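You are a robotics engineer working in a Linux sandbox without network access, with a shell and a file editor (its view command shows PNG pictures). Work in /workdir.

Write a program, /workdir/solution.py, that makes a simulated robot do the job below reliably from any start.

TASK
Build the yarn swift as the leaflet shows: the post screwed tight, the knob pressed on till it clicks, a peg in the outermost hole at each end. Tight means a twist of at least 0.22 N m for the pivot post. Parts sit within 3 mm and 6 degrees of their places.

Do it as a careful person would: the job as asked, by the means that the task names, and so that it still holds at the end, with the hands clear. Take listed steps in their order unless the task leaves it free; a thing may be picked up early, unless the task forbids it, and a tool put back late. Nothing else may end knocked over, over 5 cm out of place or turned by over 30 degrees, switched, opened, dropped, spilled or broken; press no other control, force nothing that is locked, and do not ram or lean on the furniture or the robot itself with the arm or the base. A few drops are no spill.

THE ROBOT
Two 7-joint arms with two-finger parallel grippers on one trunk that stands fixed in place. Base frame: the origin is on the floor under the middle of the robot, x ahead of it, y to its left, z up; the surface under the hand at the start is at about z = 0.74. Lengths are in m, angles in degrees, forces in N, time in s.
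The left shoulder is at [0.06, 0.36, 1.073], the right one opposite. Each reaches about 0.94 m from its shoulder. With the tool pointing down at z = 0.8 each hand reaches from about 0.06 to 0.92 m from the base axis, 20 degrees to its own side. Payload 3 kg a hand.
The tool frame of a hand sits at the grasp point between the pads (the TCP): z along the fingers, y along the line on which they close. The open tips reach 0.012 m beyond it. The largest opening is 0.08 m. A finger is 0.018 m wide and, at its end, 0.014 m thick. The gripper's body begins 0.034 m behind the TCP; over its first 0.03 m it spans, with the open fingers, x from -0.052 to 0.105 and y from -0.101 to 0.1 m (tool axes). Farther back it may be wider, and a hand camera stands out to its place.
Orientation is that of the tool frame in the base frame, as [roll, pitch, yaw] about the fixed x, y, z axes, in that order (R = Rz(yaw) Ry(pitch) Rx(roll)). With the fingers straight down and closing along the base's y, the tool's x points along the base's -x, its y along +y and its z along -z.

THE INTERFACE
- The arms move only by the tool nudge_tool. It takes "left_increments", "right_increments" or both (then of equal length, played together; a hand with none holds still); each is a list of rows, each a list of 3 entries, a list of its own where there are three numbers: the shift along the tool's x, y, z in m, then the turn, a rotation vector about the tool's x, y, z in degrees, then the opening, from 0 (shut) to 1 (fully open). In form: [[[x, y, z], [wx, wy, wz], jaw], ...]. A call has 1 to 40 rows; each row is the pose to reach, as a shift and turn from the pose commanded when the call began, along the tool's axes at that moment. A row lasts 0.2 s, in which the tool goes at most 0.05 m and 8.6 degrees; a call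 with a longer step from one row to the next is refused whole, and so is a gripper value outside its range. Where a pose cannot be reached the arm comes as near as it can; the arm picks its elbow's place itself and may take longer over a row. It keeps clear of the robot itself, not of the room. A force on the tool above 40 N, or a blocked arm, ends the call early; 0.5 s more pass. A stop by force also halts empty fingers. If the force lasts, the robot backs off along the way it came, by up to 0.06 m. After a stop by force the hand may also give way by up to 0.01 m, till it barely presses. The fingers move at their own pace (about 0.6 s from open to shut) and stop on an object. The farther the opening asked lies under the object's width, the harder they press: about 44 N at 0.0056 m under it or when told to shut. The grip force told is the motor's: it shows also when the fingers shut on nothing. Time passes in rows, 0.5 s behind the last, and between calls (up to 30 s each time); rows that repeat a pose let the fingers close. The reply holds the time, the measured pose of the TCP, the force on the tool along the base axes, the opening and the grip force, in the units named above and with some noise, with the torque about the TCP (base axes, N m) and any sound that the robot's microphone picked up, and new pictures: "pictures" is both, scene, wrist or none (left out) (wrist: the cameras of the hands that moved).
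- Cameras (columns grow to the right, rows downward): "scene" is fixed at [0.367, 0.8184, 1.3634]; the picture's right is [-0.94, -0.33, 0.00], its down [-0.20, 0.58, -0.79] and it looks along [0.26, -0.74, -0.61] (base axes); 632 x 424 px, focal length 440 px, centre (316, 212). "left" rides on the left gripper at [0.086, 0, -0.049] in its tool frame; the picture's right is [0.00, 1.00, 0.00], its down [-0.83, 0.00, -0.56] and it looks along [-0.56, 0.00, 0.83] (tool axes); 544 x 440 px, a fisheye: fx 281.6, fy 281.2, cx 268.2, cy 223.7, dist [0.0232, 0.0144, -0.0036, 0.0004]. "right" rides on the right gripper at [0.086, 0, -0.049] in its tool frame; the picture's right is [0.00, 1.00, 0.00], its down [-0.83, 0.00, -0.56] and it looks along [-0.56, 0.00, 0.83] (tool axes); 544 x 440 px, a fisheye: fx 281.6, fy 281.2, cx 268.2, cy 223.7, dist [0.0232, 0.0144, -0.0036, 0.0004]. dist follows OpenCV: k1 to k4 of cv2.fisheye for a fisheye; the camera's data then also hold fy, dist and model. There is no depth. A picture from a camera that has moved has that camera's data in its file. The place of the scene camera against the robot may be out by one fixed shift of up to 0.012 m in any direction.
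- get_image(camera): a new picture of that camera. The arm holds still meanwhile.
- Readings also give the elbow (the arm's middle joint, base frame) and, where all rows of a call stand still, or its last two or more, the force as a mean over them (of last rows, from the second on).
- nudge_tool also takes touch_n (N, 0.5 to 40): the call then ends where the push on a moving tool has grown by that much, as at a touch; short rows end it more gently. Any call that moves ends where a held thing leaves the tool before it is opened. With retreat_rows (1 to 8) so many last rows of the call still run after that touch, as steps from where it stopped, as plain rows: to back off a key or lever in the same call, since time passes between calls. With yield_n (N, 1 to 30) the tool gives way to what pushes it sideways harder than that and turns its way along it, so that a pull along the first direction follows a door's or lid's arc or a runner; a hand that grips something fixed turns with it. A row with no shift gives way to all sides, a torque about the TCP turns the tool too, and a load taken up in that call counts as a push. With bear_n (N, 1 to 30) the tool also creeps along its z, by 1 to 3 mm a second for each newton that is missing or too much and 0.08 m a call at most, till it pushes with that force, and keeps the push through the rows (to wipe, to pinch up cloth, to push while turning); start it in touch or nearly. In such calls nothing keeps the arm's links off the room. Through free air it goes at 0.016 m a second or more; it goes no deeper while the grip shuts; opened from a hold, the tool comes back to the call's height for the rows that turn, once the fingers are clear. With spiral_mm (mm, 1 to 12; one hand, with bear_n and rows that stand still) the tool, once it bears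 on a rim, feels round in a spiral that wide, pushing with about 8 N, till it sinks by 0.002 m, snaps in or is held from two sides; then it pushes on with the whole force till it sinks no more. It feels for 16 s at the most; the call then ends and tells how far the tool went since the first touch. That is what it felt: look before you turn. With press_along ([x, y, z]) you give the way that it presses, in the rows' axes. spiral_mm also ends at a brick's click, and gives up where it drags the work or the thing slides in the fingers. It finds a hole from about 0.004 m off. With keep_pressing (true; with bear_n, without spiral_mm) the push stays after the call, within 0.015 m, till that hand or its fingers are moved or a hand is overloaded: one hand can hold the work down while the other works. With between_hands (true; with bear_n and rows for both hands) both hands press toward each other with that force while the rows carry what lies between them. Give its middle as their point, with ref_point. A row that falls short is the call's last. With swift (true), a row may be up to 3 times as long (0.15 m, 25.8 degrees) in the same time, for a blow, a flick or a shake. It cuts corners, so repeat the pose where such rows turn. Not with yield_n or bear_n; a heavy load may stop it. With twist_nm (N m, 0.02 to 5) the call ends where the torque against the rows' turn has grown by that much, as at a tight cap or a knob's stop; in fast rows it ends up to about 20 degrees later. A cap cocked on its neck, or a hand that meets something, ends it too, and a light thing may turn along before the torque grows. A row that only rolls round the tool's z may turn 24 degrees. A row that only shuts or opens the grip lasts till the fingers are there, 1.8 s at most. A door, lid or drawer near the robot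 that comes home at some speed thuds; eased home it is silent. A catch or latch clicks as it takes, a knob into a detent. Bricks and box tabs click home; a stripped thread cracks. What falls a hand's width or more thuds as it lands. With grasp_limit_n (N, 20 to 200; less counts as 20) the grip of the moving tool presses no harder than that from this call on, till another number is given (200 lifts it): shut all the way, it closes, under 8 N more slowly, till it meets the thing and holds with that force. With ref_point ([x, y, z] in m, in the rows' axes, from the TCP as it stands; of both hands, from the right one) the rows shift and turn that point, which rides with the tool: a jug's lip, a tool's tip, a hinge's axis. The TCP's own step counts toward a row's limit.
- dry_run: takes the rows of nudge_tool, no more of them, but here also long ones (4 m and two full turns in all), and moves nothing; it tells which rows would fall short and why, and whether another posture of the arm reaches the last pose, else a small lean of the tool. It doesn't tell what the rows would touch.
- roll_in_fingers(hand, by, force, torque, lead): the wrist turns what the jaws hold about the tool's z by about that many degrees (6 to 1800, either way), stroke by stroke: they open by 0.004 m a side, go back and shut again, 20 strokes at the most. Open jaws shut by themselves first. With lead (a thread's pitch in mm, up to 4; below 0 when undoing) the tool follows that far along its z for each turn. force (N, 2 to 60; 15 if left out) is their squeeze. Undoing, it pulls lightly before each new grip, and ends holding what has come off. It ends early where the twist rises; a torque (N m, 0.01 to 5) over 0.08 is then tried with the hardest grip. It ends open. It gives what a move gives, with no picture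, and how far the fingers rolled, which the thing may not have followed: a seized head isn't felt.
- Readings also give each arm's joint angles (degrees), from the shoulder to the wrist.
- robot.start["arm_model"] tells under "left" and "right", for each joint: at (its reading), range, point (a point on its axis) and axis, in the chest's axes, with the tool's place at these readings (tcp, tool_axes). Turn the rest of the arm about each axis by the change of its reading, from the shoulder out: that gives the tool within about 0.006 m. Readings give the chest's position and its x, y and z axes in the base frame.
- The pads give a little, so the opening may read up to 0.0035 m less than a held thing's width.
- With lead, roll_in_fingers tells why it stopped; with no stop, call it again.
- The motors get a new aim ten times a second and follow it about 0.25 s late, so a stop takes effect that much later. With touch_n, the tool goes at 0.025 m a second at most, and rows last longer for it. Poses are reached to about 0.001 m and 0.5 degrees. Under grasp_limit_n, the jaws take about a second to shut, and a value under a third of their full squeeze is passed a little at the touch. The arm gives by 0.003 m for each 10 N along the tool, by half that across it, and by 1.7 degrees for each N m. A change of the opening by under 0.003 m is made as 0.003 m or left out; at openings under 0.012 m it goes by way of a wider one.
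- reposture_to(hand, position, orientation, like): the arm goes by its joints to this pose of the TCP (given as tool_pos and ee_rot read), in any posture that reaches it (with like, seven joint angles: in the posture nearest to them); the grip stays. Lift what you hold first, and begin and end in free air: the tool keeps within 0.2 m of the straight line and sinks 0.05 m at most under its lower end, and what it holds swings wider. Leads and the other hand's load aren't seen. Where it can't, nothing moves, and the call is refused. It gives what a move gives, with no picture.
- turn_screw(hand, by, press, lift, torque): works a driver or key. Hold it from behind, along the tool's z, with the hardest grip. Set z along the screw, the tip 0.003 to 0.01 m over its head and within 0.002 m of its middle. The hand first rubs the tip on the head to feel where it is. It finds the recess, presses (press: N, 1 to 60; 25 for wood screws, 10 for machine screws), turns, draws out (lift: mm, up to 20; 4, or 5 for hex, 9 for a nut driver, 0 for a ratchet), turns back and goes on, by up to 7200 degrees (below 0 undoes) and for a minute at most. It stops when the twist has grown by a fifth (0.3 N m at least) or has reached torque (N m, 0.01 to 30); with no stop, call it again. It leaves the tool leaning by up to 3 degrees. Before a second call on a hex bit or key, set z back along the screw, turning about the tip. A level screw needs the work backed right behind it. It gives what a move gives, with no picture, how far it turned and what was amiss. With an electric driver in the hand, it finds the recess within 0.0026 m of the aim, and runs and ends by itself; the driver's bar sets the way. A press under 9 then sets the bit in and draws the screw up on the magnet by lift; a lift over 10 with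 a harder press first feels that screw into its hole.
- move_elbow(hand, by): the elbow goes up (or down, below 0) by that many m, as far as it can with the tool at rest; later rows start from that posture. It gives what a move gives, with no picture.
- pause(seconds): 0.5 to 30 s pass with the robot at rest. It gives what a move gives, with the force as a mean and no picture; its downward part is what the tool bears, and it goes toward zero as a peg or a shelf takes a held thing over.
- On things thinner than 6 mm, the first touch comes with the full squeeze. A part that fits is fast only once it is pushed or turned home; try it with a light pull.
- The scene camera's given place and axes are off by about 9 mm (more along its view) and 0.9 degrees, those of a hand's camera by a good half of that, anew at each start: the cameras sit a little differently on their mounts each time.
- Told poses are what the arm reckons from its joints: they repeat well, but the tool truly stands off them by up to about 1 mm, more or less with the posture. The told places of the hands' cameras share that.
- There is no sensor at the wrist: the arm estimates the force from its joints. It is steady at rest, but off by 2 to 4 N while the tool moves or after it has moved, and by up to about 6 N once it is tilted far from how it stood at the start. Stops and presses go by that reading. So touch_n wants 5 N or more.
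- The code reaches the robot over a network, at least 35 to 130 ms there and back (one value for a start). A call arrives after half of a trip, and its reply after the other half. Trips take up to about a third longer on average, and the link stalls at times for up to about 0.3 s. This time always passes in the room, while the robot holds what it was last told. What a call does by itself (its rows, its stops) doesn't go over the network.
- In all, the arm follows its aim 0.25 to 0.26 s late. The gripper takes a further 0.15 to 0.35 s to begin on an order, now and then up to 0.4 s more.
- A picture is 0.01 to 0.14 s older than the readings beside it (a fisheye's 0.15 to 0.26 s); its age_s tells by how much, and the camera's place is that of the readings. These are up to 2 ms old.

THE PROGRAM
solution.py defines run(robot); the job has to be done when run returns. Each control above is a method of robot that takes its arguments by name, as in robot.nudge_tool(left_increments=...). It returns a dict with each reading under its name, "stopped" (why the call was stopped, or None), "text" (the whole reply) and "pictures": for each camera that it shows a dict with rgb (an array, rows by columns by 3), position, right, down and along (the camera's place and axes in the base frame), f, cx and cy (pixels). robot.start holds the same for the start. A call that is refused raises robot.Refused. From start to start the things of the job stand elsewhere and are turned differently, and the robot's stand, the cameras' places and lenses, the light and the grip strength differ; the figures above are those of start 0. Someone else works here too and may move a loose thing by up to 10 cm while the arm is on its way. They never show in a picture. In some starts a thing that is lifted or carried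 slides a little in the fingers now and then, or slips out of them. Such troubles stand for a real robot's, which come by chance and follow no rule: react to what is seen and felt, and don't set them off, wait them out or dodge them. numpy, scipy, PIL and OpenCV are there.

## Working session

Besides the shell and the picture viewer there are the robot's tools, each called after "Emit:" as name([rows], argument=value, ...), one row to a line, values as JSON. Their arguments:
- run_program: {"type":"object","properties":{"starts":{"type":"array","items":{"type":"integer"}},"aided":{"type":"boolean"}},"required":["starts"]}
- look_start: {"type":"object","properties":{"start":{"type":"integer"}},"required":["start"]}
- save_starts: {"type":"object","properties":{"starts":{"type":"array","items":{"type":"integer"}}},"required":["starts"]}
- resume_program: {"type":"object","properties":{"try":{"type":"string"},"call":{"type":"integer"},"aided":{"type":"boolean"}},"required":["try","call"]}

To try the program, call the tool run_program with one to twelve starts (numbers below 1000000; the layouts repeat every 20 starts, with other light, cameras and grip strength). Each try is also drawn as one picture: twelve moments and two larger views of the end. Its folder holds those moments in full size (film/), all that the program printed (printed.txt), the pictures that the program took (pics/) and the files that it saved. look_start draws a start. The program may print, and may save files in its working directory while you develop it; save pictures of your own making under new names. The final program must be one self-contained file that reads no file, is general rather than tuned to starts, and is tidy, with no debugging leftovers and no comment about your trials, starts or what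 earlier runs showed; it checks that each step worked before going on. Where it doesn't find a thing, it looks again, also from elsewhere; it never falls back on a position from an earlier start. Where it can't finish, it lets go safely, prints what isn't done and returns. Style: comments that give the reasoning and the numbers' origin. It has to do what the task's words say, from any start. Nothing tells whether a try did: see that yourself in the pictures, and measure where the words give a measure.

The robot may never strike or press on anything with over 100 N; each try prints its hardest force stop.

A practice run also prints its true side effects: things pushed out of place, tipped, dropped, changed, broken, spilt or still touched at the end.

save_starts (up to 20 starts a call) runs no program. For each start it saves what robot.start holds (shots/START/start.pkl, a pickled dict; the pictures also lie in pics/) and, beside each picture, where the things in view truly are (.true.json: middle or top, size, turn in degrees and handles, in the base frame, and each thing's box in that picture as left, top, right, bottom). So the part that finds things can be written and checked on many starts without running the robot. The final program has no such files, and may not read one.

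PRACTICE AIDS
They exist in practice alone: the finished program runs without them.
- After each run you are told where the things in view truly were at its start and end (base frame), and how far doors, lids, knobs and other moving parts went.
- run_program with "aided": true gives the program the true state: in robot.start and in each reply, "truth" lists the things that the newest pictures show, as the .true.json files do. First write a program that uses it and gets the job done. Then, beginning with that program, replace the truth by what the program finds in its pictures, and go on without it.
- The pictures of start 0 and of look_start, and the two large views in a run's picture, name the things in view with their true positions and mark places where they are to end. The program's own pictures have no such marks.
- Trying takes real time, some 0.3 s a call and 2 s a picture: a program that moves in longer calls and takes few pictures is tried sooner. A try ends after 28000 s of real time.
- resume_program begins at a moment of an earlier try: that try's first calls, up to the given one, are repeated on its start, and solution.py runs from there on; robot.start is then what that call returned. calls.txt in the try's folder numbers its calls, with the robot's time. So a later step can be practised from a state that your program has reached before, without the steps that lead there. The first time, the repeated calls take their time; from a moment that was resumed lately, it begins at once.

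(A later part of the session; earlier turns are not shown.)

```bash
cd /workdir && sed -n 420,845p solution.py
```

```text
    """The part's edge samples that the view should show: points, tangents, outward directions (own frame), kinds."""
    eye = view.pose.p
    edges = part.shape.edges(part.pose.inverse()(eye))
    world = part.pose(edges[0])
    keep = view.shows(world)
    plain = keep & (edges[3] != BORE)       # bores are not cut out of the solids
    keep[plain] = ~hidden(world[plain], eye, [part])
    keep[keep] = ~hidden(world[keep], eye, [other for other in others if other is not part])
    return [column[keep] for column in edges]


def find_edges(part, view, edges, reach):
    """Looks across each edge sample, `reach` pixels either way. Gives the found pixel, the normal and a weight."""
    points, tangents, outward, kinds = edges
    uv = view.project(part.pose(points))
    along = unit(view.project(part.pose(points + 0.2 * MM * tangents)) - uv + 1e-9)
    normal = along[:, ::-1] * [1, -1]
    normal *= np.where(np.sum(normal * (view.project(part.pose(points + 0.2 * MM * outward)) - uv), 1) < 0, -1, 1)[:, None]
    s = np.arange(-reach - 2.5, reach + 2.6, 0.5)
    line = uv[:, None] + s[None, :, None] * normal[:, None]
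    colour = sum(sample(view.rgb, line + k * along[:, None]) / 3 for k in (-1.2, 0, 1.2))
    inner, outer, s = colour[:, :-10], colour[:, 10:], s[5:-5]       # 2.5 px inside and outside of each candidate
    step = colour[:, 7:-3] - colour[:, 3:-7]
    strength = np.linalg.norm(step, axis=2)
    sign = -1 if part.shape.colour is BLUE else 1
    warm_in, warm_out = sign * warmth(inner), sign * warmth(outer)
    fall = warm_in - warm_out
    (red, yellow, _), _ = part.shape.colour
    hue_in, hue_out = (np.sign(yellow - red) * yellowness(side) for side in (inner, outer))
    # An outline has the part's colour on its inner side; a bore is darker than its rim or shows the table; steel is grey.
    belief = np.select([kinds[:, None] == k for k in (OUTLINE, CREASE, BORE)],
                       [np.clip(np.minimum(warm_in / 0.05, 1.2 + hue_in / 0.1), 0.05, 1)
                        * np.clip(0.5 + np.maximum(fall / 0.15, (hue_in - hue_out - 0.1) / 0.3), 0.15, 1),
                        np.clip(np.minimum(warm_in, warm_out) / 0.06, 0, 1) * np.clip(1 - np.abs(fall) / 0.12, 0, 1),
                        np.clip(warm_in / 0.05, 0.1, 1) * ((step.sum(2) < 0) | (fall > 0.05))],
                       np.clip(1.5 - np.abs(warm_in) / 0.1, 0.1, 1))
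    if part.shape in BARS:       # seen at a flat angle, the varnish may shine white
        belief = np.maximum(belief, 0.4 * (np.abs(unit(part.pose.inverse()(view.pose.p) - points)[:, 2:]) < 0.45))
    peak = np.zeros_like(strength, bool)
    peak[:, 1:-1] = (strength[:, 1:-1] >= strength[:, :-2]) & (strength[:, 1:-1] > strength[:, 2:])
    score = peak * belief * np.sqrt(strength) * np.exp(-0.5 * (s / (1.2 * reach)) ** 2)
    rows, best = np.arange(len(uv)), np.clip(score.argmax(1), 1, len(s) - 2)
    before, here, after = (strength[rows, best + k] for k in (-1, 0, 1))
    offset = s[best] + 0.5 * np.clip(0.5 * (before - after) / np.minimum(before - 2 * here + after, -1e-6), -1, 1)
    weight = (score[rows, best] > 0) * belief[rows, best] * np.clip((here - 5) / 20, 0, 1)    # 5 grey levels is grain
    return uv + offset[:, None] * normal, normal, weight * np.where(kinds == CREASE, 0.3, 1.0)


def small_move(by):
    """The pose of six numbers: mm along and degrees about the axes."""
    return Pose(by[:3] * MM, turn(by[3:]))


def fit(parts, views, slack, others=(), reaches=(12, 8, 5, 3, 2.5), frame=None, camera=None):
    """Moves the parts till their edges lie on those in the views (Gauss-Newton with Cauchy weights).

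    `slack` is how far they may be from their present poses (sigmas in mm and degrees). Each part moves by itself
    along the base axes or, with `frame`, all as one about that frame. With `camera`, its mount is fitted as well.
    Gives the share of their outlines that was found."""
    bodies = len(parts) if frame is None else 1
    slack = np.concatenate([np.tile(slack, bodies), [5, 5, 5, 0.6, 0.6, 0.6] if camera else []])   # the mount's stated scatter
    moved = np.zeros(len(slack))
    scene = list(parts) + [other for other in others if other not in parts]
    for reach in reaches:
        pairs = []
        for i, part in enumerate(parts):
            for view in views:
                edges = visible_edges(part, view, scene)
                if len(edges[0]):
                    pairs.append((i, view, edges, *find_edges(part, view, edges, reach)))
        for _ in range(3):
            frames = [frame or Pose(part.pose.p) for part in parts]
            normal_matrix, gradient = np.diag(1 / slack**2), -moved / slack**2
            found, expected = np.zeros((2, len(parts), 2))
            for i, view, edges, target, normal, weight in pairs:
                lens, world = view.pose, parts[i].pose(edges[0])
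                local = lens.inverse()(world)
                uv = view.pixels(local)
                miss = np.sum((target - uv) * normal, 1)
                slope = np.column_stack([np.sum((view.pixels(local + 1e-5 * d) - uv) * normal, 1) / 1e-5 for d in (X, Y, Z)])
                in_frame = slope @ lens.R.T @ frames[i].R
                jacobian = np.zeros((len(uv), len(slack) // 6, 6))
                jacobian[:, i % bodies] = np.hstack([in_frame * MM, np.radians(np.cross(frames[i].inverse()(world), in_frame))])
                if view.camera is camera:
                    jacobian[:, -1] = -np.hstack([slope * MM, np.radians(np.cross(local, slope))])
                jacobian = jacobian.reshape(len(uv), -1)
                w = 0.5 * weight / (1 + (miss / (0.3 * reach)) ** 2)
                normal_matrix += jacobian.T @ (jacobian * w[:, None])
                gradient += jacobian.T @ (w * miss)
                groups = np.array([edges[3] == OUTLINE, np.abs(edges[0][:, 0]) < 21 * MM])
                found[i] += np.sum(groups & (weight > 0.15) & (np.abs(miss) < 1.5), axis=1)
                expected[i] += groups.sum(1)
            delta = np.linalg.solve(normal_matrix, gradient)
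            moved += delta
            steps = [small_move(six) for six in delta.reshape(-1, 6)]
            for i, part in enumerate(parts):
                part.pose = frames[i] @ steps[i % bodies] @ frames[i].inverse() @ part.pose
                part.support, part.detail = found[i] / np.maximum(expected[i], 15)
            if camera:
                camera.mount = camera.mount @ steps[-1]
    return found[:, 0].sum() / max(expected[:, 0].sum(), 15)


def best_fit(parts, moves, views, slack, others, **options):
    """Fits from each of the first guesses, given as moves of the parts, and keeps the best if it counts as seen."""
    before, best = [part.pose for part in parts], (0, None)
    for move in moves:
        for part, pose in zip(parts, before):
            part.pose = move @ pose
        support = fit(parts, views, slack, others, **options)
        merit = support + max(part.detail for part in parts) / 2
        if support > SEEN and merit > best[0] + 0.02:
            best = merit, [(part.pose, part.support, part.detail) for part in parts]
        if merit > 1.5 * SURE:
            break
    for part, state in zip(parts, best[1] or [(pose, 0.0, 0.0) for pose in before]):
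        part.pose, part.support, part.detail = state
    return best[1] is not None


# ----------------------------------------------------------------------------- searching the table

TABLE_Z = 0.74
CELL, LAYER = 3 * MM, 8 * MM
TABLE_GRID = grid(np.arange(0.15, 1.2, CELL), np.arange(-0.8, 0.85, CELL), [0.0])[:, :, 0]     # all that the arms can reach
HALF_TURN, FULL_TURN = range(-90, 90, 3), range(-180, 180, 10)
LOOSE = (6, 6, 6, 10, 10, 10)          # slack of a part that is known only from the search
UPRIGHT = (6, 6, 6, 0.2, 0.2, 4)       # of one that stands on something level
STANDING = (6, 6, 1, 0.2, 0.2, 4)      # and of one that stands on the table itself


def attitudes(heights, yaws=(0,), pitch=0):
    """Ways to lie: heights of the shape's frame over the table in mm, and its axes."""
    return [Pose((TABLE_Z + height * MM) * Z, turn(yaw * Z) @ turn(pitch * Y)) for height in heights for yaw in yaws]


# How each thing is laid out, on the table or a tray; and how else it may lie once it has been moved or dropped.
LAID_OUT = {STUD_BAR: attitudes([27], HALF_TURN), LOWER_ARM: attitudes([18, 31], HALF_TURN),
            POST: attitudes([3]), COLLAR: attitudes([3]), KNOB: attitudes([3]), PEG: attitudes([7]),
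            ARM_TRAY: attitudes([0], HALF_TURN), PEG_TRAY: attitudes([0], HALF_TURN)}
FALLEN = {STUD_BAR: attitudes([45], HALF_TURN), LOWER_ARM: attitudes([47, 103], HALF_TURN),
          POST: attitudes([25]) + attitudes([19], FULL_TURN, 90), COLLAR: attitudes([23, 73]) + attitudes([18], FULL_TURN[:18], 90),
          KNOB: attitudes([23, 107]) + attitudes([15], FULL_TURN[::2], 90), PEG: attitudes([87]) + attitudes([11, 22], FULL_TURN, 90)}
for table in LAID_OUT, FALLEN:
    table[CROSS_FOOT], table[UPPER_ARM] = table[STUD_BAR], table[LOWER_ARM]


class Search:
    """Cuts the space over the table into layers. A cell belongs to a thing if every view has the thing's colour there."""

    def __init__(self, views):
        self.views, self.open, self.known = views, [view.open.copy() for view in views], []
        self.matches, self.layers = {}, {}
        # The floor has the colour of the parts, so only the table counts: the hull of the large grey or blue patches.
        z = TABLE_Z + LAYER / 2
        patches = cv2.erode(np.uint8(self.layer(GREY, z) + self.layer(BLUE, z) > 0.4), np.ones((9, 9)))
        outlines = [outline for outline in cv2.findContours(patches, cv2.RETR_EXTERNAL, cv2.CHAIN_APPROX_SIMPLE)[0]
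                    if cv2.contourArea(outline) > (0.07 / CELL) ** 2]
        if not outlines:
            raise Setback("the table does not show")
        self.table = cv2.dilate(cv2.fillConvexPoly(0 * patches, cv2.convexHull(np.concatenate(outlines)), 1), np.ones((9, 9)))

    def layer(self, colour, z):
        if colour not in self.matches:
            self.matches[colour] = [view.match(colour) for view in self.views]
        if (colour, z) not in self.layers:
            shown, agreed = np.zeros((2, *TABLE_GRID.shape[:2]), np.float32)
            for view, mask, match in zip(self.views, self.open, self.matches[colour]):
                coarse = np.float32(view.project(TABLE_GRID[2::5, 2::5] + z * Z))      # every fifth cell is enough to project
                uv = cv2.resize(coarse, shown.shape[::-1])
                shown += sample(mask, uv)
                agreed += sample(mask * match, uv)
            self.layers[colour, z] = (agreed / 255 / (shown + 0.3)) ** 3      # one view alone counts for less
        return self.layers[colour, z]

    def know(self, part):
        """Blanks a part, or a tray's wooden fittings, out of the views, so that it is not taken for another."""
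        self.known.append(part)
        self.layers.clear()
        skin = part.pose(part.shape.fittings if part.shape.colour is BLUE else part.shape.skin)
        for view, mask in zip(self.views, self.open):
            radii = 5 * MM * view.focal[0] / np.linalg.norm(skin - view.pose.p, axis=1)
            for uv, radius in zip(np.clip(view.project(skin), -999, 1999).round().astype(int).tolist(), radii):
                cv2.circle(mask, uv, int(radius), 0, -1)

    def candidates(self, shape, ways, count):
        """The best (score, pose) for those attitudes: the shape is full of its colour and a band round it is not."""
        best, which = np.zeros(self.table.shape, np.float32), np.zeros(self.table.shape, int)
        for i, attitude in enumerate(ways):
            skin = attitude(shape.skin)
            spans = [np.arange(-n, n + 1) * CELL for n in (np.abs(skin[:, :2]).max(0) / CELL + 6).astype(int)]
            heights = TABLE_Z + (np.arange(26) + 0.5) * LAYER
            heights = heights[(heights > skin[:, 2].min()) & (heights < skin[:, 2].max())]
            total, area = 0, 0
            for z in heights[::1 + len(heights) // 6]:
                inside = binary_fill_holes(shape.holds(attitude.inverse()(grid(*spans, [z])[:, :, 0]))).astype(np.float32)
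                band = cv2.dilate(inside, np.ones((9, 9))) - cv2.dilate(inside, np.ones((3, 3)))
                template = inside - band * inside.sum() / max(band.sum(), 1)
                total = total + cv2.filter2D(self.layer(shape.colour, z), -1, template, borderType=cv2.BORDER_CONSTANT)
                area += inside.sum()
            score = total / max(area, 1) * (1 if shape is LEAFLET_FOOT else self.table)
            which[score > best] = i
            best = np.maximum(best, score)
        found = []
        for _ in range(count):
            at = np.unravel_index(best.argmax(), best.shape)
            pose = ways[which[at]].shifted(TABLE_GRID[at])
            found.append((best[at], pose))
            best[shape.holds(pose.inverse()(TABLE_GRID + pose(shape.skin.mean(0)) * Z), 10 * MM)] = 0
        return [(score, pose) for score, pose in found if score > 0.08]

    def find(self, thing):
        """The likeliest pose of a thing that is not yet known, or None."""
        shape = thing.shape
        if not self.views[0].camera.calibrated:        # edges cannot be matched yet
            return next((pose for _, pose in self.candidates(shape, LAID_OUT[shape], 1)), None)
        best = 0.15, None       # score times support: at the least a third of the colour and half of the outline
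        for ways in filter(None, (LAID_OUT[shape], FALLEN.get(shape))):
            for score, pose in self.candidates(shape, ways, 3):
                trial = thing.at(pose)
                if (score > best[0] and settle(trial, self.views, self.known) and score * trial.support > best[0]
                        and not any(other.shape.holds(other.pose.inverse()(trial.pose(shape.skin.mean(0))), 2 * MM)
                                    for other in self.known if other.shape in (shape, ARM_TRAY, PEG_TRAY))):
                    best = score * trial.support, trial.pose
            if best[1] and not thing.handled:
                break
        return best[1]

    def tell_apart(self, a, b):
        """Two bars of one size differ only at the notch: gives each the place where that fits better."""
        straight, crossed = (a.at(a.pose), b.at(b.pose)), (a.at(b.pose), b.at(a.pose))
        for part in straight + crossed:
            settle(part, self.views, [other for other in self.known if other not in (a, b)])
        a.pose, b.pose = (part.pose for part in max(straight, crossed, key=lambda pair: pair[0].detail + pair[1].detail))


def roll_of(pose):
    return np.degrees(np.arctan2(pose.R[2, 1], pose.R[2, 2]))


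def settle(part, views, others):
    """Fits a loose thing whose pose is known only roughly. Tells whether it was seen."""
    pose, attempt = part.pose, partial(best_fit, [part], views=views, others=others, reaches=(12, 10, 8, 5, 3, 2.5))
    if part.shape.colour is BLUE:
        return attempt([Pose()], slack=STANDING)
    if part.shape in BARS:      # a bar may lean on a tray's rim along its whole length
        rolls = (0, 180, 90, -90, 22, -22, 158, -158) if part.handled else (0, 22, -22)
        return attempt([Pose().turned(turn((roll - roll_of(pose)) * pose.R[:, 0]), pose(-10 * MM * Z)) for roll in rolls], slack=LOOSE)
    if part.shape is not PEG and pose.R[2, 2] > 0.8:       # a squat part's tilt is hard to see, so upright is tried first
        if attempt([Pose().turned(swing(pose.R[:, 2], Z), pose.p)], slack=UPRIGHT) and part.support > CLEAR:
            return True
        part.pose = pose
    middle = pose(part.shape.profiles[0][0][-1] / 2 * Z)       # of the coloured body, which the search may have end for end
    return attempt([Pose()] + [Pose().turned(turn(180 * pose.R[:, 0]), middle)] * bool(pose.R[2, 2] < 0.8), slack=LOOSE)


# ----------------------------------------------------------------------------- the arms

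FULL_OPENING = 0.08
STEP, TURN_STEP = 0.045, 8.0       # per row; the limits are 0.05 m and 8.6 degrees
WRIST = -0.21 * Z                  # in the tool frame
OVERVIEW_Z = 1.06                  # the fingertips clear the leaflet, the tallest thing, by 4 cm


def tool_axes(yaw, lean=0.0):
    """Fingers down, turned by `yaw`; a positive lean points them away from the camera's side, as in reaching ahead."""
    return turn(yaw * Z) @ turn(-lean * Y) @ DOWN


class Chain:
    """An arm's joints, to judge beforehand whether a pose is in easy reach."""

    def __init__(self, model, chest):
        self.points, self.axes = chest(model["point"]), np.array(model["axis"]) @ chest.R.T
        self.home, self.limits = np.array(model["at"]), np.array(model["range"])
        self.tool = chest @ Pose(model["tcp"], Rotation.from_matrix(np.array(model["tool_axes"]).T).as_matrix())

    def forward(self, joints):
        """The tool's pose and each joint's point and axis."""
        turns = turn(self.axes * (joints - self.home)[:, None])
        moved, points, axes = Pose(), [], []
        for point, axis, R in zip(self.points, self.axes, turns):
            points.append(moved(point))
            axes.append(moved.R @ axis)
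            moved = moved @ Pose(point - R @ point, R)
        return moved @ self.tool, np.array(points), np.array(axes)

    def solve(self, pose):
        """Joint angles for a pose with the elbow up (third joint at 0), or None."""
        joints = np.array([0.0, 20, 0, 110, 0, 50, 0])
        joints[0] = heading(pose(WRIST) - self.points[0]) * np.sign(self.axes[0, 2])
        now, _, axes = self.forward(joints)
        wanted = swing(pose.R[:, 2], now.R[:, 2]) @ pose.R
        joints[6] = turn_vector(wanted @ now.R.T) @ axes[6]
        free = [0, 1, 3, 4, 5, 6]
        for _ in range(40):
            now, points, axes = self.forward(joints)
            miss = np.concatenate([pose.p - now.p, 0.3 * np.radians(turn_vector(pose.R @ now.R.T))])
            if np.linalg.norm(miss) < 1 * MM:
                middle = self.limits[6].mean()
                joints[6] = middle + wrap(joints[6] - middle)
                return joints
            jacobian = np.hstack([np.cross(axes, now.p - points), 0.3 * axes])[free].T
            step = np.degrees(np.linalg.solve(jacobian.T @ jacobian + 1e-4 * np.eye(6), jacobian.T @ miss))
            joints[free] += step / max(1, np.abs(step).max() / 20)
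        return None

    def ease(self, pose, sideways=75):
        """Degrees to spare at the tightest joint, with the forearm rolled by `sideways` at most; negative if out of reach."""
        joints = self.solve(pose)
        if joints is None:
            return -90.0
        spare = np.minimum(joints - self.limits[:, 0], self.limits[:, 1] - joints)
        stretched = (joints[3] - 30) / 2      # the arm is at its longest with the elbow near 27 degrees
        return min(spare.min(), stretched, sideways - abs(joints[4]))


class Arm:
    def __init__(self, robot, side, sounds):
        start = robot.start
        self.robot, self.side, self.sign = robot, side, 1 if side == "left" else -1
        self.chain = Chain(start["arm_model"][side], Pose(start["chest position"], np.array(start["chest axes"]).T))
        self.shoulder = self.chain.points[0]
        self.rest = Pose([0.54, self.sign * 0.62, OVERVIEW_Z], DOWN)       # the upper arm stands upright there
        self.camera = Camera()
        self.width = FULL_OPENING      # the opening asked for
        self.held = self.grip = None   # the part in the fingers, and its pose in the tool frame
        self.setbacks = []             # the poses in which something went wrong
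        self.sounds = sounds           # all that the microphone has heard, shared by both arms
        self.note(start)
        self.aim = self.pose           # the commanded pose, from which rows count

    def note(self, reply):
        side = self.side
        self.pose = Pose(reply[f"{side}_tool_pos"], Rotation.from_euler("xyz", reply[f"{side}_ee_rot"], degrees=True).as_matrix())
        self.opening, self.joints = reply[f"{side}_opening"], np.array(reply[f"{side}_joint angles"])
        self.force = np.array(reply[f"{side}_ft_force"])
        self.listen(reply)
        if self.held:
            self.held.pose = self.pose @ self.grip
        return reply

    def listen(self, reply):
        self.sounds += [line for line in reply["text"].splitlines() if line.startswith("heard")]
        return reply

    @property
    def lag(self):
        """How far the tool is held up above its aim. The arm gives 3 mm for 10 N, a finer gauge than its force reading."""
        return self.pose.p[2] - self.aim.p[2]

    @property
    def wind_up(self):
        """The twist that holds the hand back from a clockwise turn, in N m. The arm gives 1.7 degrees for each."""
        return turn_vector(self.pose.R @ self.aim.R.T)[2] / 1.7

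    @property
    def cramped(self):
        """Whether a joint is at its end, or the wrist has flipped over."""
        return np.abs(self.joints[:, None] - self.chain.limits).min() < 1.5 or abs(self.joints[4]) > 120

    def azimuth(self, point):
        return heading(point - self.shoulder)

    def distance(self, point):
        return np.linalg.norm((point - self.shoulder)[:2])

    def ease(self, pose):
        """As for the joints, but the hand also keeps its own width off the other arm, which rests in this one's mirror image."""
        inward = level(self.azimuth(self.rest.p) - 90 * self.sign)
        room = (pose([0 * Z, WRIST]) * (1, -1, 1) - self.shoulder) @ inward
        return self.chain.ease(pose) if room.min() > 0.22 else -90.0

    def within_reach(self, pose):
        """The pose, drawn toward the shoulder as far as it has to be."""
        nearer = (pose.shifted(-by * level(self.azimuth(pose.p))) for by in np.arange(0, 0.1, 0.01))
        return next((near for near in nearer if self.ease(near) > 3), pose)

    def split(self, pose):
        """A pose's tilt (a rotation vector) and its yaw, counted within the last joint's range."""
        _, _, z, w = Rotation.from_matrix(pose.R @ DOWN.T).as_quat()
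        middle = self.azimuth(pose.p) + self.sign * self.chain.limits[6].mean()
        yaw = middle + wrap(2 * heading([w, z]) - middle)
        return np.append(turn_vector(turn(-yaw * Z) @ pose.R @ DOWN.T), yaw)

    def way(self, a, b, step=STEP):
        """Poses on the straight line from a to b, a row apart; the first and the last step are half as long."""
        first, change = self.split(a), self.split(b) - self.split(a)
        rows = max(np.linalg.norm(b.p - a.p) / step, (np.linalg.norm(change[:3]) + abs(change[3])) / TURN_STEP)
        count = int(rows) + 1
        shares = np.minimum((np.arange(count + 1) + 0.5) / count, 1) if rows > 0.5 else [1]
        return [Pose(a.p + t * (b.p - a.p), turn((first + t * change)[3] * Z) @ turn((first + t * change)[:3]) @ DOWN) for t in shares]

    def follow(self, poses, **options):
        """Sends one row for each pose, with the present opening. Gives the reason of a stop, or None."""
        for k in range(0, len(poses), 40):
            steps = [self.aim.inverse() @ pose for pose in poses[k:k + 40]]
            rows = [[step.p.tolist(), turn_vector(step.R).tolist(), self.width / FULL_OPENING] for step in steps]
            reply = self.note(self.robot.nudge_tool(**{f"{self.side}_increments": rows}, **options))
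            stopped = reply["stopped"] or ("out of reach" if "out of reach" in reply["text"] else None)
            self.aim = self.pose if stopped else poses[k:k + 40][-1]
            if stopped:
                return stopped
        return None

    def move(self, *poses, step=STEP):
        """Goes through the poses in free air. Near a singular posture the arm may end a little short, and gets a second go."""
        for ahead in poses, poses[-1:]:
            stopped = self.follow([pose for a, b in zip((self.aim,) + ahead, ahead) for pose in self.way(a, b, step)] + [poses[-1]])
            miss = self.aim.inverse() @ self.pose
            if not stopped and np.linalg.norm(miss.p) < 4 * MM and np.linalg.norm(turn_vector(miss.R)) < 3:
                self.aim = self.aim @ Pose(0.3 * miss.p, turn(0.3 * turn_vector(miss.R)))     # lest rounding add up
                return
            self.aim = self.pose
            if stopped or np.linalg.norm(miss.p) > 0.03:
                break
        raise Setback(f"the {self.side} hand did not get to its place ({stopped or 'it fell short'})")

    def jaws(self, width, **options):
        self.width = min(width, FULL_OPENING)
        self.follow([self.aim] * 2, **options)

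    def view(self):
        return View(self.listen(self.robot.get_image(camera=self.side))["pictures"][self.side], self.camera, self.pose, self.opening)
```

```bash
cd /workdir && cat dev/p6_bench.py
```

```text
# ----------------------------------------------------------------------------- room and grips

Grip = namedtuple("Grip", "cost pose width thickness use")      # pose: of the tool, in the part's frame
BUILD, PASS, SHIFT = range(3)      # a grip serves to put a part on, to pass it to the other hand, or only to move it into the open
FINGER_ROOM = 6 * MM       # on each side of a part as the open fingers come down


def gap(boxes, pose, cloud):
    """How far boxes in that pose are from the nearest point of the cloud; negative if they cut into it."""
    local = pose.inverse()(cloud[np.abs(cloud - pose.p).max(1) < 0.3])
    return min(np.maximum(low - local, local - high).max(1).min(initial=1.0) for low, high in boxes)


def hand_gap(pose, opening, cloud):
    """The same for the hand, and with the table."""
    boxes = finger_boxes(opening) + HAND_BOXES
    lowest = min(pose((low + high) / 2)[2] - np.abs(pose.R[2]) @ (high - low) / 2 for low, high in boxes)
    return min(gap(boxes, pose, cloud), lowest - TABLE_Z)


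def backed_off(tool, by):
    """The tool moved away from a grip, as nearly upward as the jaws allow."""
    closing = tool.R[:, 1]
    return tool.shifted(by * unit(Z - closing[2] * closing))


def quarter_roll(part):
    """By how many degrees, in whole quarter turns, a part lies rolled off its proper underside."""
    return 90 * round((roll_of(part.pose) if part.shape in BARS else angle_between(part.pose.R[:, 2], Z)) / 90)


def straightened(part):
    """The part's pose without a tilt that is only noise, or a peg's play in its hole."""
    bar = part.shape in BARS
    up = part.pose.R @ turn(-bar * quarter_roll(part) * X) @ Z
    if angle_between(up, Z) > (2 if bar else 7):
        return part.pose
    return part.pose.turned(swing(up, Z), part.pose((0 if bar else 0.73) * part.shape.height * Z))


def bar_grips(part):
    """Across the bar and close beside the notch, with 9 mm between a finger and the bar that is to cross it."""
    shape, quarter = part.shape, quarter_roll(part)
    roll, beside = roll_of(part.pose) - quarter, shape.width / 2 / MM + 18
    width, height = (shape.height, shape.width) if quarter % 180 else (shape.width, shape.height)
    sides = (-1,) if quarter else (1, -1)       # 1: the camera is over the notch; -1 leaves that way free for the other hand
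    for skew in np.arange(0, abs(roll) + 1, 7) * np.sign(roll):        # the hand is too wide to follow every roll
        across = width * np.cos(np.radians(skew)) + height * abs(np.sin(np.radians(skew)))
        middle = Pose(-shape.height / 2 * Z, turn(-(quarter + skew) * X))
        for yaw, side, offset, lean, depth in product((0, 180), sides, (beside, 52, 72, 100), (0, 8, -12, -25), (5, 3, 0, -3, -6, -8.5)):
            use = SHIFT if depth < -5 or abs(skew) > 10 or offset > 80 else PASS if quarter else BUILD
            cost = (offset - beside) / 15 + (side < 0) + abs(lean) / 10 + (5 - depth) / 3 + abs(skew) / 4 + 8 * (use == SHIFT)
            pose = middle @ Pose(side * offset * MM * level(yaw) + (height / 2 - depth * MM) * Z, tool_axes(yaw, lean))
            yield Grip(cost, pose, across + 2 * FINGER_ROOM, width, use)
            yield Grip(cost + 3, pose, across + 5 * MM, width, use)       # for a narrow gap; the aim is good to 1.5 mm


# Grips on turned parts: height of the TCP over the foot and thickness there (mm), and the leans that suit. The heights
# keep the fingertips off whatever the part stands on, and its top (or the axle through it) off the palm.
TURNED_GRIPS = {POST: [(70, 8, (0,)), (28, 34, (-45, -55))],
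                COLLAR: [(15, 32, (0,)), (17, 32, (0, -20, 10, -35)), (19, 32, (0,)), (21, 32, (0,))],
                KNOB: [(22, 27, (0, -20, 15, -35, -45)), (28, 27, (0, 15)), (30, 27, (0, 15))],
                PEG: [(82, 12.5, (0, 15, -15, 25, -25, 35, -35)), (70, 12.5, (45, -45))]}
# Grips on those that have toppled: the same two sizes, by how much the jaws may come down askew, and the use.
LYING_GRIPS = {POST: [(24, 34, (0,), PASS), (7, 34, (0,), PASS), (72, 8, (0, 25, -25, 45, -45), SHIFT), (25, 50, (90,), SHIFT)],
               COLLAR: [(6, 32, (0,), SHIFT)],
               KNOB: [(1, 23.4, (0,), PASS), (22, 27, (0,), SHIFT), (15.5, 31, (90,), SHIFT)],
               PEG: [(45, 12.5, (0,), PASS), (42, 12.5, (25, -25, 45, -45), SHIFT), (78, 12.5, (0, 25, -25, 45, -45), SHIFT),
                     (18, 17.6, (0,), SHIFT), (102, 17.6, (0,), SHIFT)]}


def turned_grips(part):
    """From any side if the part stands; if it leans, with the jaws level."""
    up = part.pose.R[2]
    yaws = range(0, 360, 15) if up[2] > 0.99 else (heading(up), heading(up) + 180)
    for rank, (height, thickness, leans) in enumerate(TURNED_GRIPS[part.shape]):
        across = thickness * MM if part.shape is POST else part.shape.width
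        for yaw, lean in product(yaws, leans):
            pose = Pose(height * MM * Z, tool_axes(yaw, lean))
            yield Grip(rank + abs(lean) / 10, pose, across + 2 * FINGER_ROOM, thickness * MM, BUILD)


def lying_grips(part):
    """From above, and with the very tips if need be. To pass the part on, hand and camera have to be off its top."""
    up = heading(part.pose.R[2])
    for rank, (height, thickness, skews, best_use) in enumerate(LYING_GRIPS[part.shape]):
        for skew, end, roll, lean in product(skews, (0, 180), (0, 10, -10, 30, -30), (0, 12, -12, 25, -25, 45, -45)):
            axes, slant = tool_axes(up + roll + 180, 90 + lean) @ turn((end + skew) * Z), np.radians(abs(skew) % 90)
            across = (thickness + 18 * np.sin(slant)) / np.cos(slant)       # a finger is 18 mm wide
            use = SHIFT if end or lean < 0 else best_use
            for short in (18,) if thickness > 40 else (0, 3, 5, 7, 9.5):       # at the post's shoulder a finger stays over the axle
                cost = rank / 4 + (abs(skew) % 90 + abs(roll) + abs(lean)) / 10 + short / 2 + 8 * (use == SHIFT)
                yield Grip(cost, Pose((height * Z + short * level(up + roll)) * MM, axes), across * MM + 2 * FINGER_ROOM, thickness * MM, use)


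def grips_on(part):
    lies = part.shape in LYING_GRIPS and quarter_roll(part)
    return (bar_grips if part.shape in BARS else lying_grips if lies else turned_grips)(part)


def variants(shape, pose):
    """The poses in which a part looks the same."""
    return [pose @ flat((0, 0, 0), yaw) for yaw in ((0, 180) if shape in BARS else range(0, 360, 15))]


def strain(arm, tool, opening, cloud):
    """What speaks against a hand pose: joints near their limits, little room, a long way round, and setbacks that it
    had about there and so turned (within 37 degrees). Infinite if it can't be."""
    room = np.inf
    for by in 0, 0.02, 0.045:
        room = min(room, hand_gap(backed_off(tool, by), opening, cloud)) if tool.R[2, 2] < -0.5 else 0
        if room < 0.8 * MM:
            return np.inf
    ease = arm.ease(tool)
    if ease < 3:
        return np.inf
    failed = sum(np.linalg.norm(tool.p - pose.p) < 0.12 and np.trace(tool.R.T @ pose.R) > 2.6 for pose in arm.setbacks)
    return max(0, 18 - ease) / 4 + max(0, 4 - room / MM) * 0.6 + abs(arm.split(tool)[3] - arm.split(arm.aim)[3]) / 150 + 2 * failed


# ----------------------------------------------------------------------------- moving about the table

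CAMERA_AT, CAMERA_ALONG, CAMERA_ELEVATION = np.array([0.086, 0, -0.049]), np.array([-0.56, 0, 0.83]), 56      # data sheet
FINGERS_IN_CAMERA = np.array([0, -0.56, 0.83])      # the tool's z in the camera's axes
MEETING = np.array([0.52, 0, OVERVIEW_Z])      # where one hand passes a part to the other
HOVER = 0.06               # from here the camera has the place of the grip in the middle of its picture


class Bench:
    """Both arms and the things on the table: looking, picking up and setting down, whatever the part."""

    def __init__(self, robot, things):
        self.robot, self.things, self.sounds = robot, things, []
        self.arms = [Arm(robot, side, self.sounds) for side in ("left", "right")]
        self.table = None

    def present(self, *without):
        return [thing for thing in self.things if thing.pose and thing not in without]

    def cloud(self, *without):
        return np.concatenate([np.zeros((0, 3))] + [thing.pose(thing.shape.skin) for thing in self.present(*without)])

    def nearest_arm(self, point):
        return min(self.arms, key=lambda arm: arm.distance(point))

    def other(self, arm):
        return next(other for other in self.arms if other is not arm)

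    def park(self, arm):
        """Takes the arm out of the way, and straightens its posture if that has drifted."""
        try:
            if np.linalg.norm(arm.aim.p - arm.rest.p) > 0.02:
                self.hop(arm, arm.rest)
        except Setback:
            if not arm.cramped:
                raise
        if arm.cramped or abs(arm.joints[2]) > 25:
            # The first and third joint can only be told apart with the upper arm off the vertical.
            pose = arm.rest.shifted(np.copysign(0.12, arm.joints[1]) * level(arm.azimuth(arm.rest.p)))
            arm.note(self.robot.reposture_to(hand=arm.side, position=pose.p.tolist(), orientation=[180, 0, 180],
                                             like=arm.chain.solve(pose).tolist()))
            arm.aim = arm.pose
            arm.move(arm.rest)

    def hop(self, arm, goal):
        """Up, across and down, no higher than the hand and its load need."""
        cloud = self.cloud(arm.held)

        def clear(pose):
            return (hand_gap(pose, max(arm.width, arm.opening), cloud) > 12 * MM
                    and (not arm.held or gap([arm.held.shape.bounds], pose @ arm.grip, cloud) > 12 * MM))

        z = max(arm.aim.p[2], goal.p[2])
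        while z < OVERVIEW_Z + 0.04 and not all(map(clear, arm.way(arm.aim.at_height(z), goal.at_height(z), 0.025))):
            z += 0.015
        arm.move(*[arm.within_reach(end.at_height(z)) for end in (arm.aim, goal) if end.p[2] < z], goal)

    def travel(self, arm, goal):
        self.park(self.other(arm))
        if arm.cramped or abs(arm.joints[2]) > 55:       # an elbow far aside shortens the reach
            self.park(arm)
        self.hop(arm, goal)

    def look(self, arm, target, bearings, elevation=60, distance=0.22):
        """Views of a point from those bearings (counted from the arm's own direction), or as near to them as there is room."""
        views, cloud = [], self.cloud()
        arm.width = FULL_OPENING
        for bearing in bearings:
            for farther, share in product((0, 0.04, 0.08, 0.14), (1, 0.6, 0.2)):
                axes = tool_axes(arm.azimuth(target) + bearing * share, CAMERA_ELEVATION - elevation)
                pose = Pose(target - axes @ (CAMERA_AT + (distance + farther) * CAMERA_ALONG), axes)
                if arm.ease(pose) > 6 and hand_gap(pose, FULL_OPENING, cloud) > 15 * MM:
                    self.travel(arm, pose)
                    views.append(arm.view())
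                    break
        return views

    def judge_at(self, part, goal):
        """Gives a function that tells the strain on an arm when it has the part at the goal in some grip."""
        cloud, known = self.cloud(part), {}

        def judge(arm, grip):
            key = arm.side, *grip.pose.inverse().p.round(4), *grip.pose.R[2].round(3)       # alike from all sides
            if key not in known:
                known[key] = min(strain(arm, end @ grip.pose, grip.width, cloud) for end in variants(part.shape, goal))
            return known[key]
        return judge

    def choose_grip(self, part, goal):
        """The (cost, arm, grip) that serves best both to take the part and to put it at the goal."""
        pose, everything, others, at_goal = straightened(part), self.cloud(), self.cloud(part), self.judge_at(part, goal)
        best = np.inf, None, None
        for grip, arm in product(sorted(grips_on(part.at(pose)), key=lambda grip: grip.cost), self.arms):
            cost = grip.cost + 4 * (arm.distance(pose.p) - self.nearest_arm(pose.p).distance(pose.p))
            if cost >= best[0] or gap(finger_boxes(grip.thickness), pose @ grip.pose, others) < 0.5 * MM:
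                continue
            cost += strain(arm, pose @ grip.pose, grip.width, everything)
            if cost < best[0] and grip.use == BUILD:
                cost += at_goal(arm, grip)
            if cost < best[0]:
                best = cost, arm, grip
        return best

    def pick(self, part, goal):
        """Takes the part firmly, in a way that suits the goal, and gives the arm that holds it."""
        for _ in range(5):
            if part.shape in BARS or straightened(part) is part.pose:       # one view does not show how it leans
                views = self.look(self.nearest_arm(part.pose.p), part.pose.p, (-60, 60))
                if not settle(part, views, self.present()):
                    raise Setback(f"the {part.name} is not where it was")
            _, arm, grip = self.choose_grip(part, goal)
            if not grip:
                raise Setback(f"no hand can get at the {part.name}")
            arm.width = grip.width
            planned = straightened(part) @ grip.pose
            self.travel(arm, backed_off(planned, HOVER))
            if not best_fit([part], [Pose()], [arm.view()], (3, 3, 0.7, 1, 1, 2), self.present(), reaches=(16, 10, 6, 4, 3)):
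                raise Setback(f"the {part.name} is not where it was")
            tool = straightened(part) @ grip.pose
            if np.linalg.norm(tool.p - planned.p) > 5 * MM:
                continue
            self.reach_down(arm, tool)
            self.grasp(arm, part, straightened(part), grip)
            arm.move(backed_off(arm.aim, 0.025), step=6 * MM)
            firm = grip.use != SHIFT and arm.opening < grip.thickness + 1.5 * MM       # wider: it is held by its corners
            if firm and grip.use == PASS:
                arm = self.turn_over(arm, goal)
            if firm and self.hand_for(arm, goal):
                return arm
            self.set_aside(arm)
        raise Setback(f"got no firm hold of the {part.name}")

    def reach_down(self, arm, tool):
        """Brings the open fingers round a part. If a tip lands on something just short of the aim, that depth will do."""
        arm.move(backed_off(tool, 0.045))
        arm.follow(arm.way(arm.aim, tool, 3 * MM) + [tool], touch_n=12)
        short = arm.pose.p[2] - tool.p[2]
        if short > 5 * MM:
            raise Setback("a finger met something on the way down")
        if short > 1.3 * MM:
            arm.follow([arm.pose.raised(0.7 * MM)])

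    def grasp(self, arm, part, pose, grip):
        arm.jaws(0)
        if not part.handled:
            part.handled, part.home = True, pose
        if not max(2 * MM, grip.thickness - 6 * MM) < arm.opening < grip.width - 3 * MM:
            arm.jaws(grip.width)
            raise Setback(f"the fingers missed the {part.name}")
        held = arm.pose.inverse() @ pose
        if part.shape in (POST, PEG):       # the jaws turn a slim part into line, and centre any
            held = held.turned(swing(held.R[:, 2], held.R[:, 2] * (1, 0, 1)), 0 * Z)
        held = held.shifted(-held(grip.pose.p)[1] * Y)
        if part.shape not in BARS:          # alike from all sides, so its x may as well point at a pad
            held = held @ flat((0, 0, 0), heading(held.R[1]))
        arm.held, arm.grip = part, held

    def ways_to_pass(self, giver, goal):
        """Yields (cost, pose of the giver, pose of the taker, its grip), with each hand coming from its own side."""
        part, taker, at_goal = giver.held, self.other(giver), self.judge_at(giver.held, goal)
        if part.shape in BARS:        # each hand rolls half the way, and they hold on either side of the notch
            toward = turn(-giver.sign * angle_between(giver.grip.R[:, 2], -Z) / 2 * X)
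            gives = [Pose(MEETING, toward @ tool_axes(yaw)) for yaw in (0, 180)]
            grips = [Grip(0, Pose((side * 72 * X - 5 * Z) * MM, tool_axes(yaw)), 0.06, part.shape.width, BUILD)
                     for yaw in (0, 180) for side in (1, -1)]
        else:                         # the giver holds it out upright
            gives = [min((Pose(MEETING, pose.R @ giver.grip.R.T) for pose in variants(part.shape, Pose())),
                         key=lambda give: give.R[1, 2] * giver.sign)]
            grips = turned_grips(part.at(Pose()))
        hand = np.concatenate([box_skin(low, high, 8 * MM) for low, high in HAND_BOXES + finger_boxes(giver.opening)])
        for give, grip in product(gives, grips):
            take = give @ giver.grip @ grip.pose
            room, finger_room = (gap(boxes, take, give(hand)) for boxes in (HAND_BOXES, finger_boxes(grip.thickness)))
            if take.R[1, 2] * taker.sign < 0.1 and room > 5 * MM and finger_room > MM:
                ease = min(giver.chain.ease(give, 150), taker.chain.ease(take, 150))
                if ease > 3:
                    yield grip.cost + 0.05 / room + 20 / ease + min(at_goal(taker, grip), 20), give, take, grip

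    def turn_over(self, giver, goal):
        """Passes a part that lay on its side or back to the other hand, which takes it from its top. Gives the hand that has it."""
        part, taker = giver.held, self.other(giver)
        self.travel(giver, Pose(MEETING, DOWN))
        self.check_grip(giver, giver.view())
        _, give, take, grip = min(self.ways_to_pass(giver, goal), key=lambda way: way[0], default=[None] * 4)
        if not grip:
            return giver
        back = Pose(-0.08 * Z)
        taker.width = grip.width
        giver.move(give)
        taker.move((take @ back).shifted(0.12 * taker.sign * Y), take @ back)
        try:
            taker.move(take, step=8 * MM)
            self.grasp(taker, part, part.pose, grip)
        except Setback:
            taker.move(take @ back, step=0.015)
            raise
        self.release(giver)
        giver.move(give @ back, step=0.015)
        self.travel(taker, Pose(MEETING, DOWN))
        self.check_grip(taker, taker.view())
        return taker

    def check_grip(self, arm, view):
        """Sees how the part sits in the fingers now: between the pads it can slide, and swivel about their axis."""
        part, tool = arm.held, arm.pose
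        slides = [(0, 0, 0), (0, 7, 0), (0, 14, 0)] + [(side * x, z, side * swivel) for side in (1, -1)
                                                       for x, z, swivel in ((7, 0, 0), (5, 5, 0), (0, 0, 12), (0, 5, 25))]
        moves = [tool @ Pose((x * MM, 0, z * MM), turn(swivel * Y)) @ tool.inverse() for x, z, swivel in slides]
        if not best_fit([part], moves, [view], (3, 0.7, 3, 1, 5, 1), self.present(), reaches=(20, 12, 7, 4, 3), frame=tool):
            raise Setback(f"the {part.name} does not show in the fingers")
        arm.grip = tool.inverse() @ part.pose

    def hand_for(self, arm, goal):
        """The best pose of the hand that has its part at the goal."""
        cloud, opening = self.cloud(arm.held), arm.opening + 2 * FINGER_ROOM
        tools = [end @ arm.grip.inverse() for end in variants(arm.held.shape, goal)]
        strains = [strain(arm, tool.raised(2 * MM), opening, cloud) for tool in tools]
        return tools[np.argmin(strains)] if min(strains) < np.inf else None

    def sink(self, arm, tool, step=4 * MM, give=3.5 * MM):
        """Lowers the hand in steps, till it is there or is held up by `give`. Tells how far it is short."""
        while arm.aim.p[2] > tool.p[2] + 1e-6 and arm.lag < give:
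            z = max(arm.aim.p[2] - step, tool.p[2])
            stopped = arm.follow([tool.at_height((arm.aim.p[2] + z) / 2), tool.at_height(z)])
            if stopped:
                raise Setback(f"the {arm.side} hand was stopped ({stopped})")
        return arm.pose.p[2] - tool.p[2]

    def release(self, arm):
        """Takes the load off and opens."""
        width = (arm.held.shape.width if arm.held else arm.opening) + 2 * FINGER_ROOM
        if arm.lag > MM:
            arm.follow([arm.aim.raised(arm.lag)])
        arm.held = None
        arm.jaws(width)

    def let_go(self, arm):
        if arm.width == 0:
            self.release(arm)
        arm.move(backed_off(arm.aim, HOVER), step=15 * MM)

    def free_spots(self, part, roll=0):
        """Poses on the bare table with room round them for the fingers, and higher up for the hand; the nearest first."""
        shape, cloud, lying = part.shape, self.cloud(part), Pose(R=turn(roll * X))
        rest = TABLE_Z - lying(shape.skin)[:, 2].min() + RUBBER_FEET * (shape in (STUD_BAR, CROSS_FOOT) and not roll)
        tall, steps = cloud[cloud[:, 2] > TABLE_Z + 0.045], np.arange(-0.42, 0.43, 0.015)
        changes = grid(steps, steps, (0, 15, -15, 35, -35, 60, -60, 90) if shape in BARS else (0,)).reshape(-1, 3)
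        along = heading(part.pose.R[:, 0]) if shape in BARS else 90       # a toppled part is laid with its foot toward the robot
        for x, y, yaw in changes[np.argsort(np.linalg.norm(changes * (1, 1, 2 * MM), axis=1))]:
            spot = flat(part.pose.p + (x, y, 0), along + yaw).at_height(rest) @ lying
            if (self.on_table(spot(shape.skin[::7]), 0.04) and np.all(np.linalg.norm((tall - spot.p)[:, :2], axis=1) > 0.13)
                    and gap([shape.bounds], spot, cloud) > 0.028):
                yield spot

    def on_table(self, points, margin):
        cells = np.clip(((points - TABLE_GRID[0, 0]) / CELL)[:, :2].astype(int), 0, np.array(self.table.shape) - 1)
        return self.table[cells[:, 0], cells[:, 1]].min() > margin

    def set_down(self, arm, spots):
        """Puts the held part down at the first of the spots that the hand can serve."""
        tool = next(filter(None, (self.hand_for(arm, spot) for spot in spots)), None)
        if not tool:
            raise Setback(f"there is no room to put the {arm.held.name} down")
        self.travel(arm, tool.raised(0.024))
        self.sink(arm, tool.raised(-2 * MM), give=1.5 * MM)
        self.let_go(arm)

    def set_aside(self, arm):
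        """Onto the bare table, from a little above it if the fingers reach below the part."""
        part, roll = arm.held, quarter_roll(arm.held)
        rack = [part.home] if part.shape is PEG and not roll else []       # a peg cannot stand on the table
        rolls = (55, 125) if part.shape is COLLAR and roll else (roll,)       # let go at a slant, it falls flat
        spots = (spot.raised(by) for by, roll in product((0, 0.01, 0.03), rolls) for spot in self.free_spots(part, roll))
        self.set_down(arm, chain(rack, spots))
```

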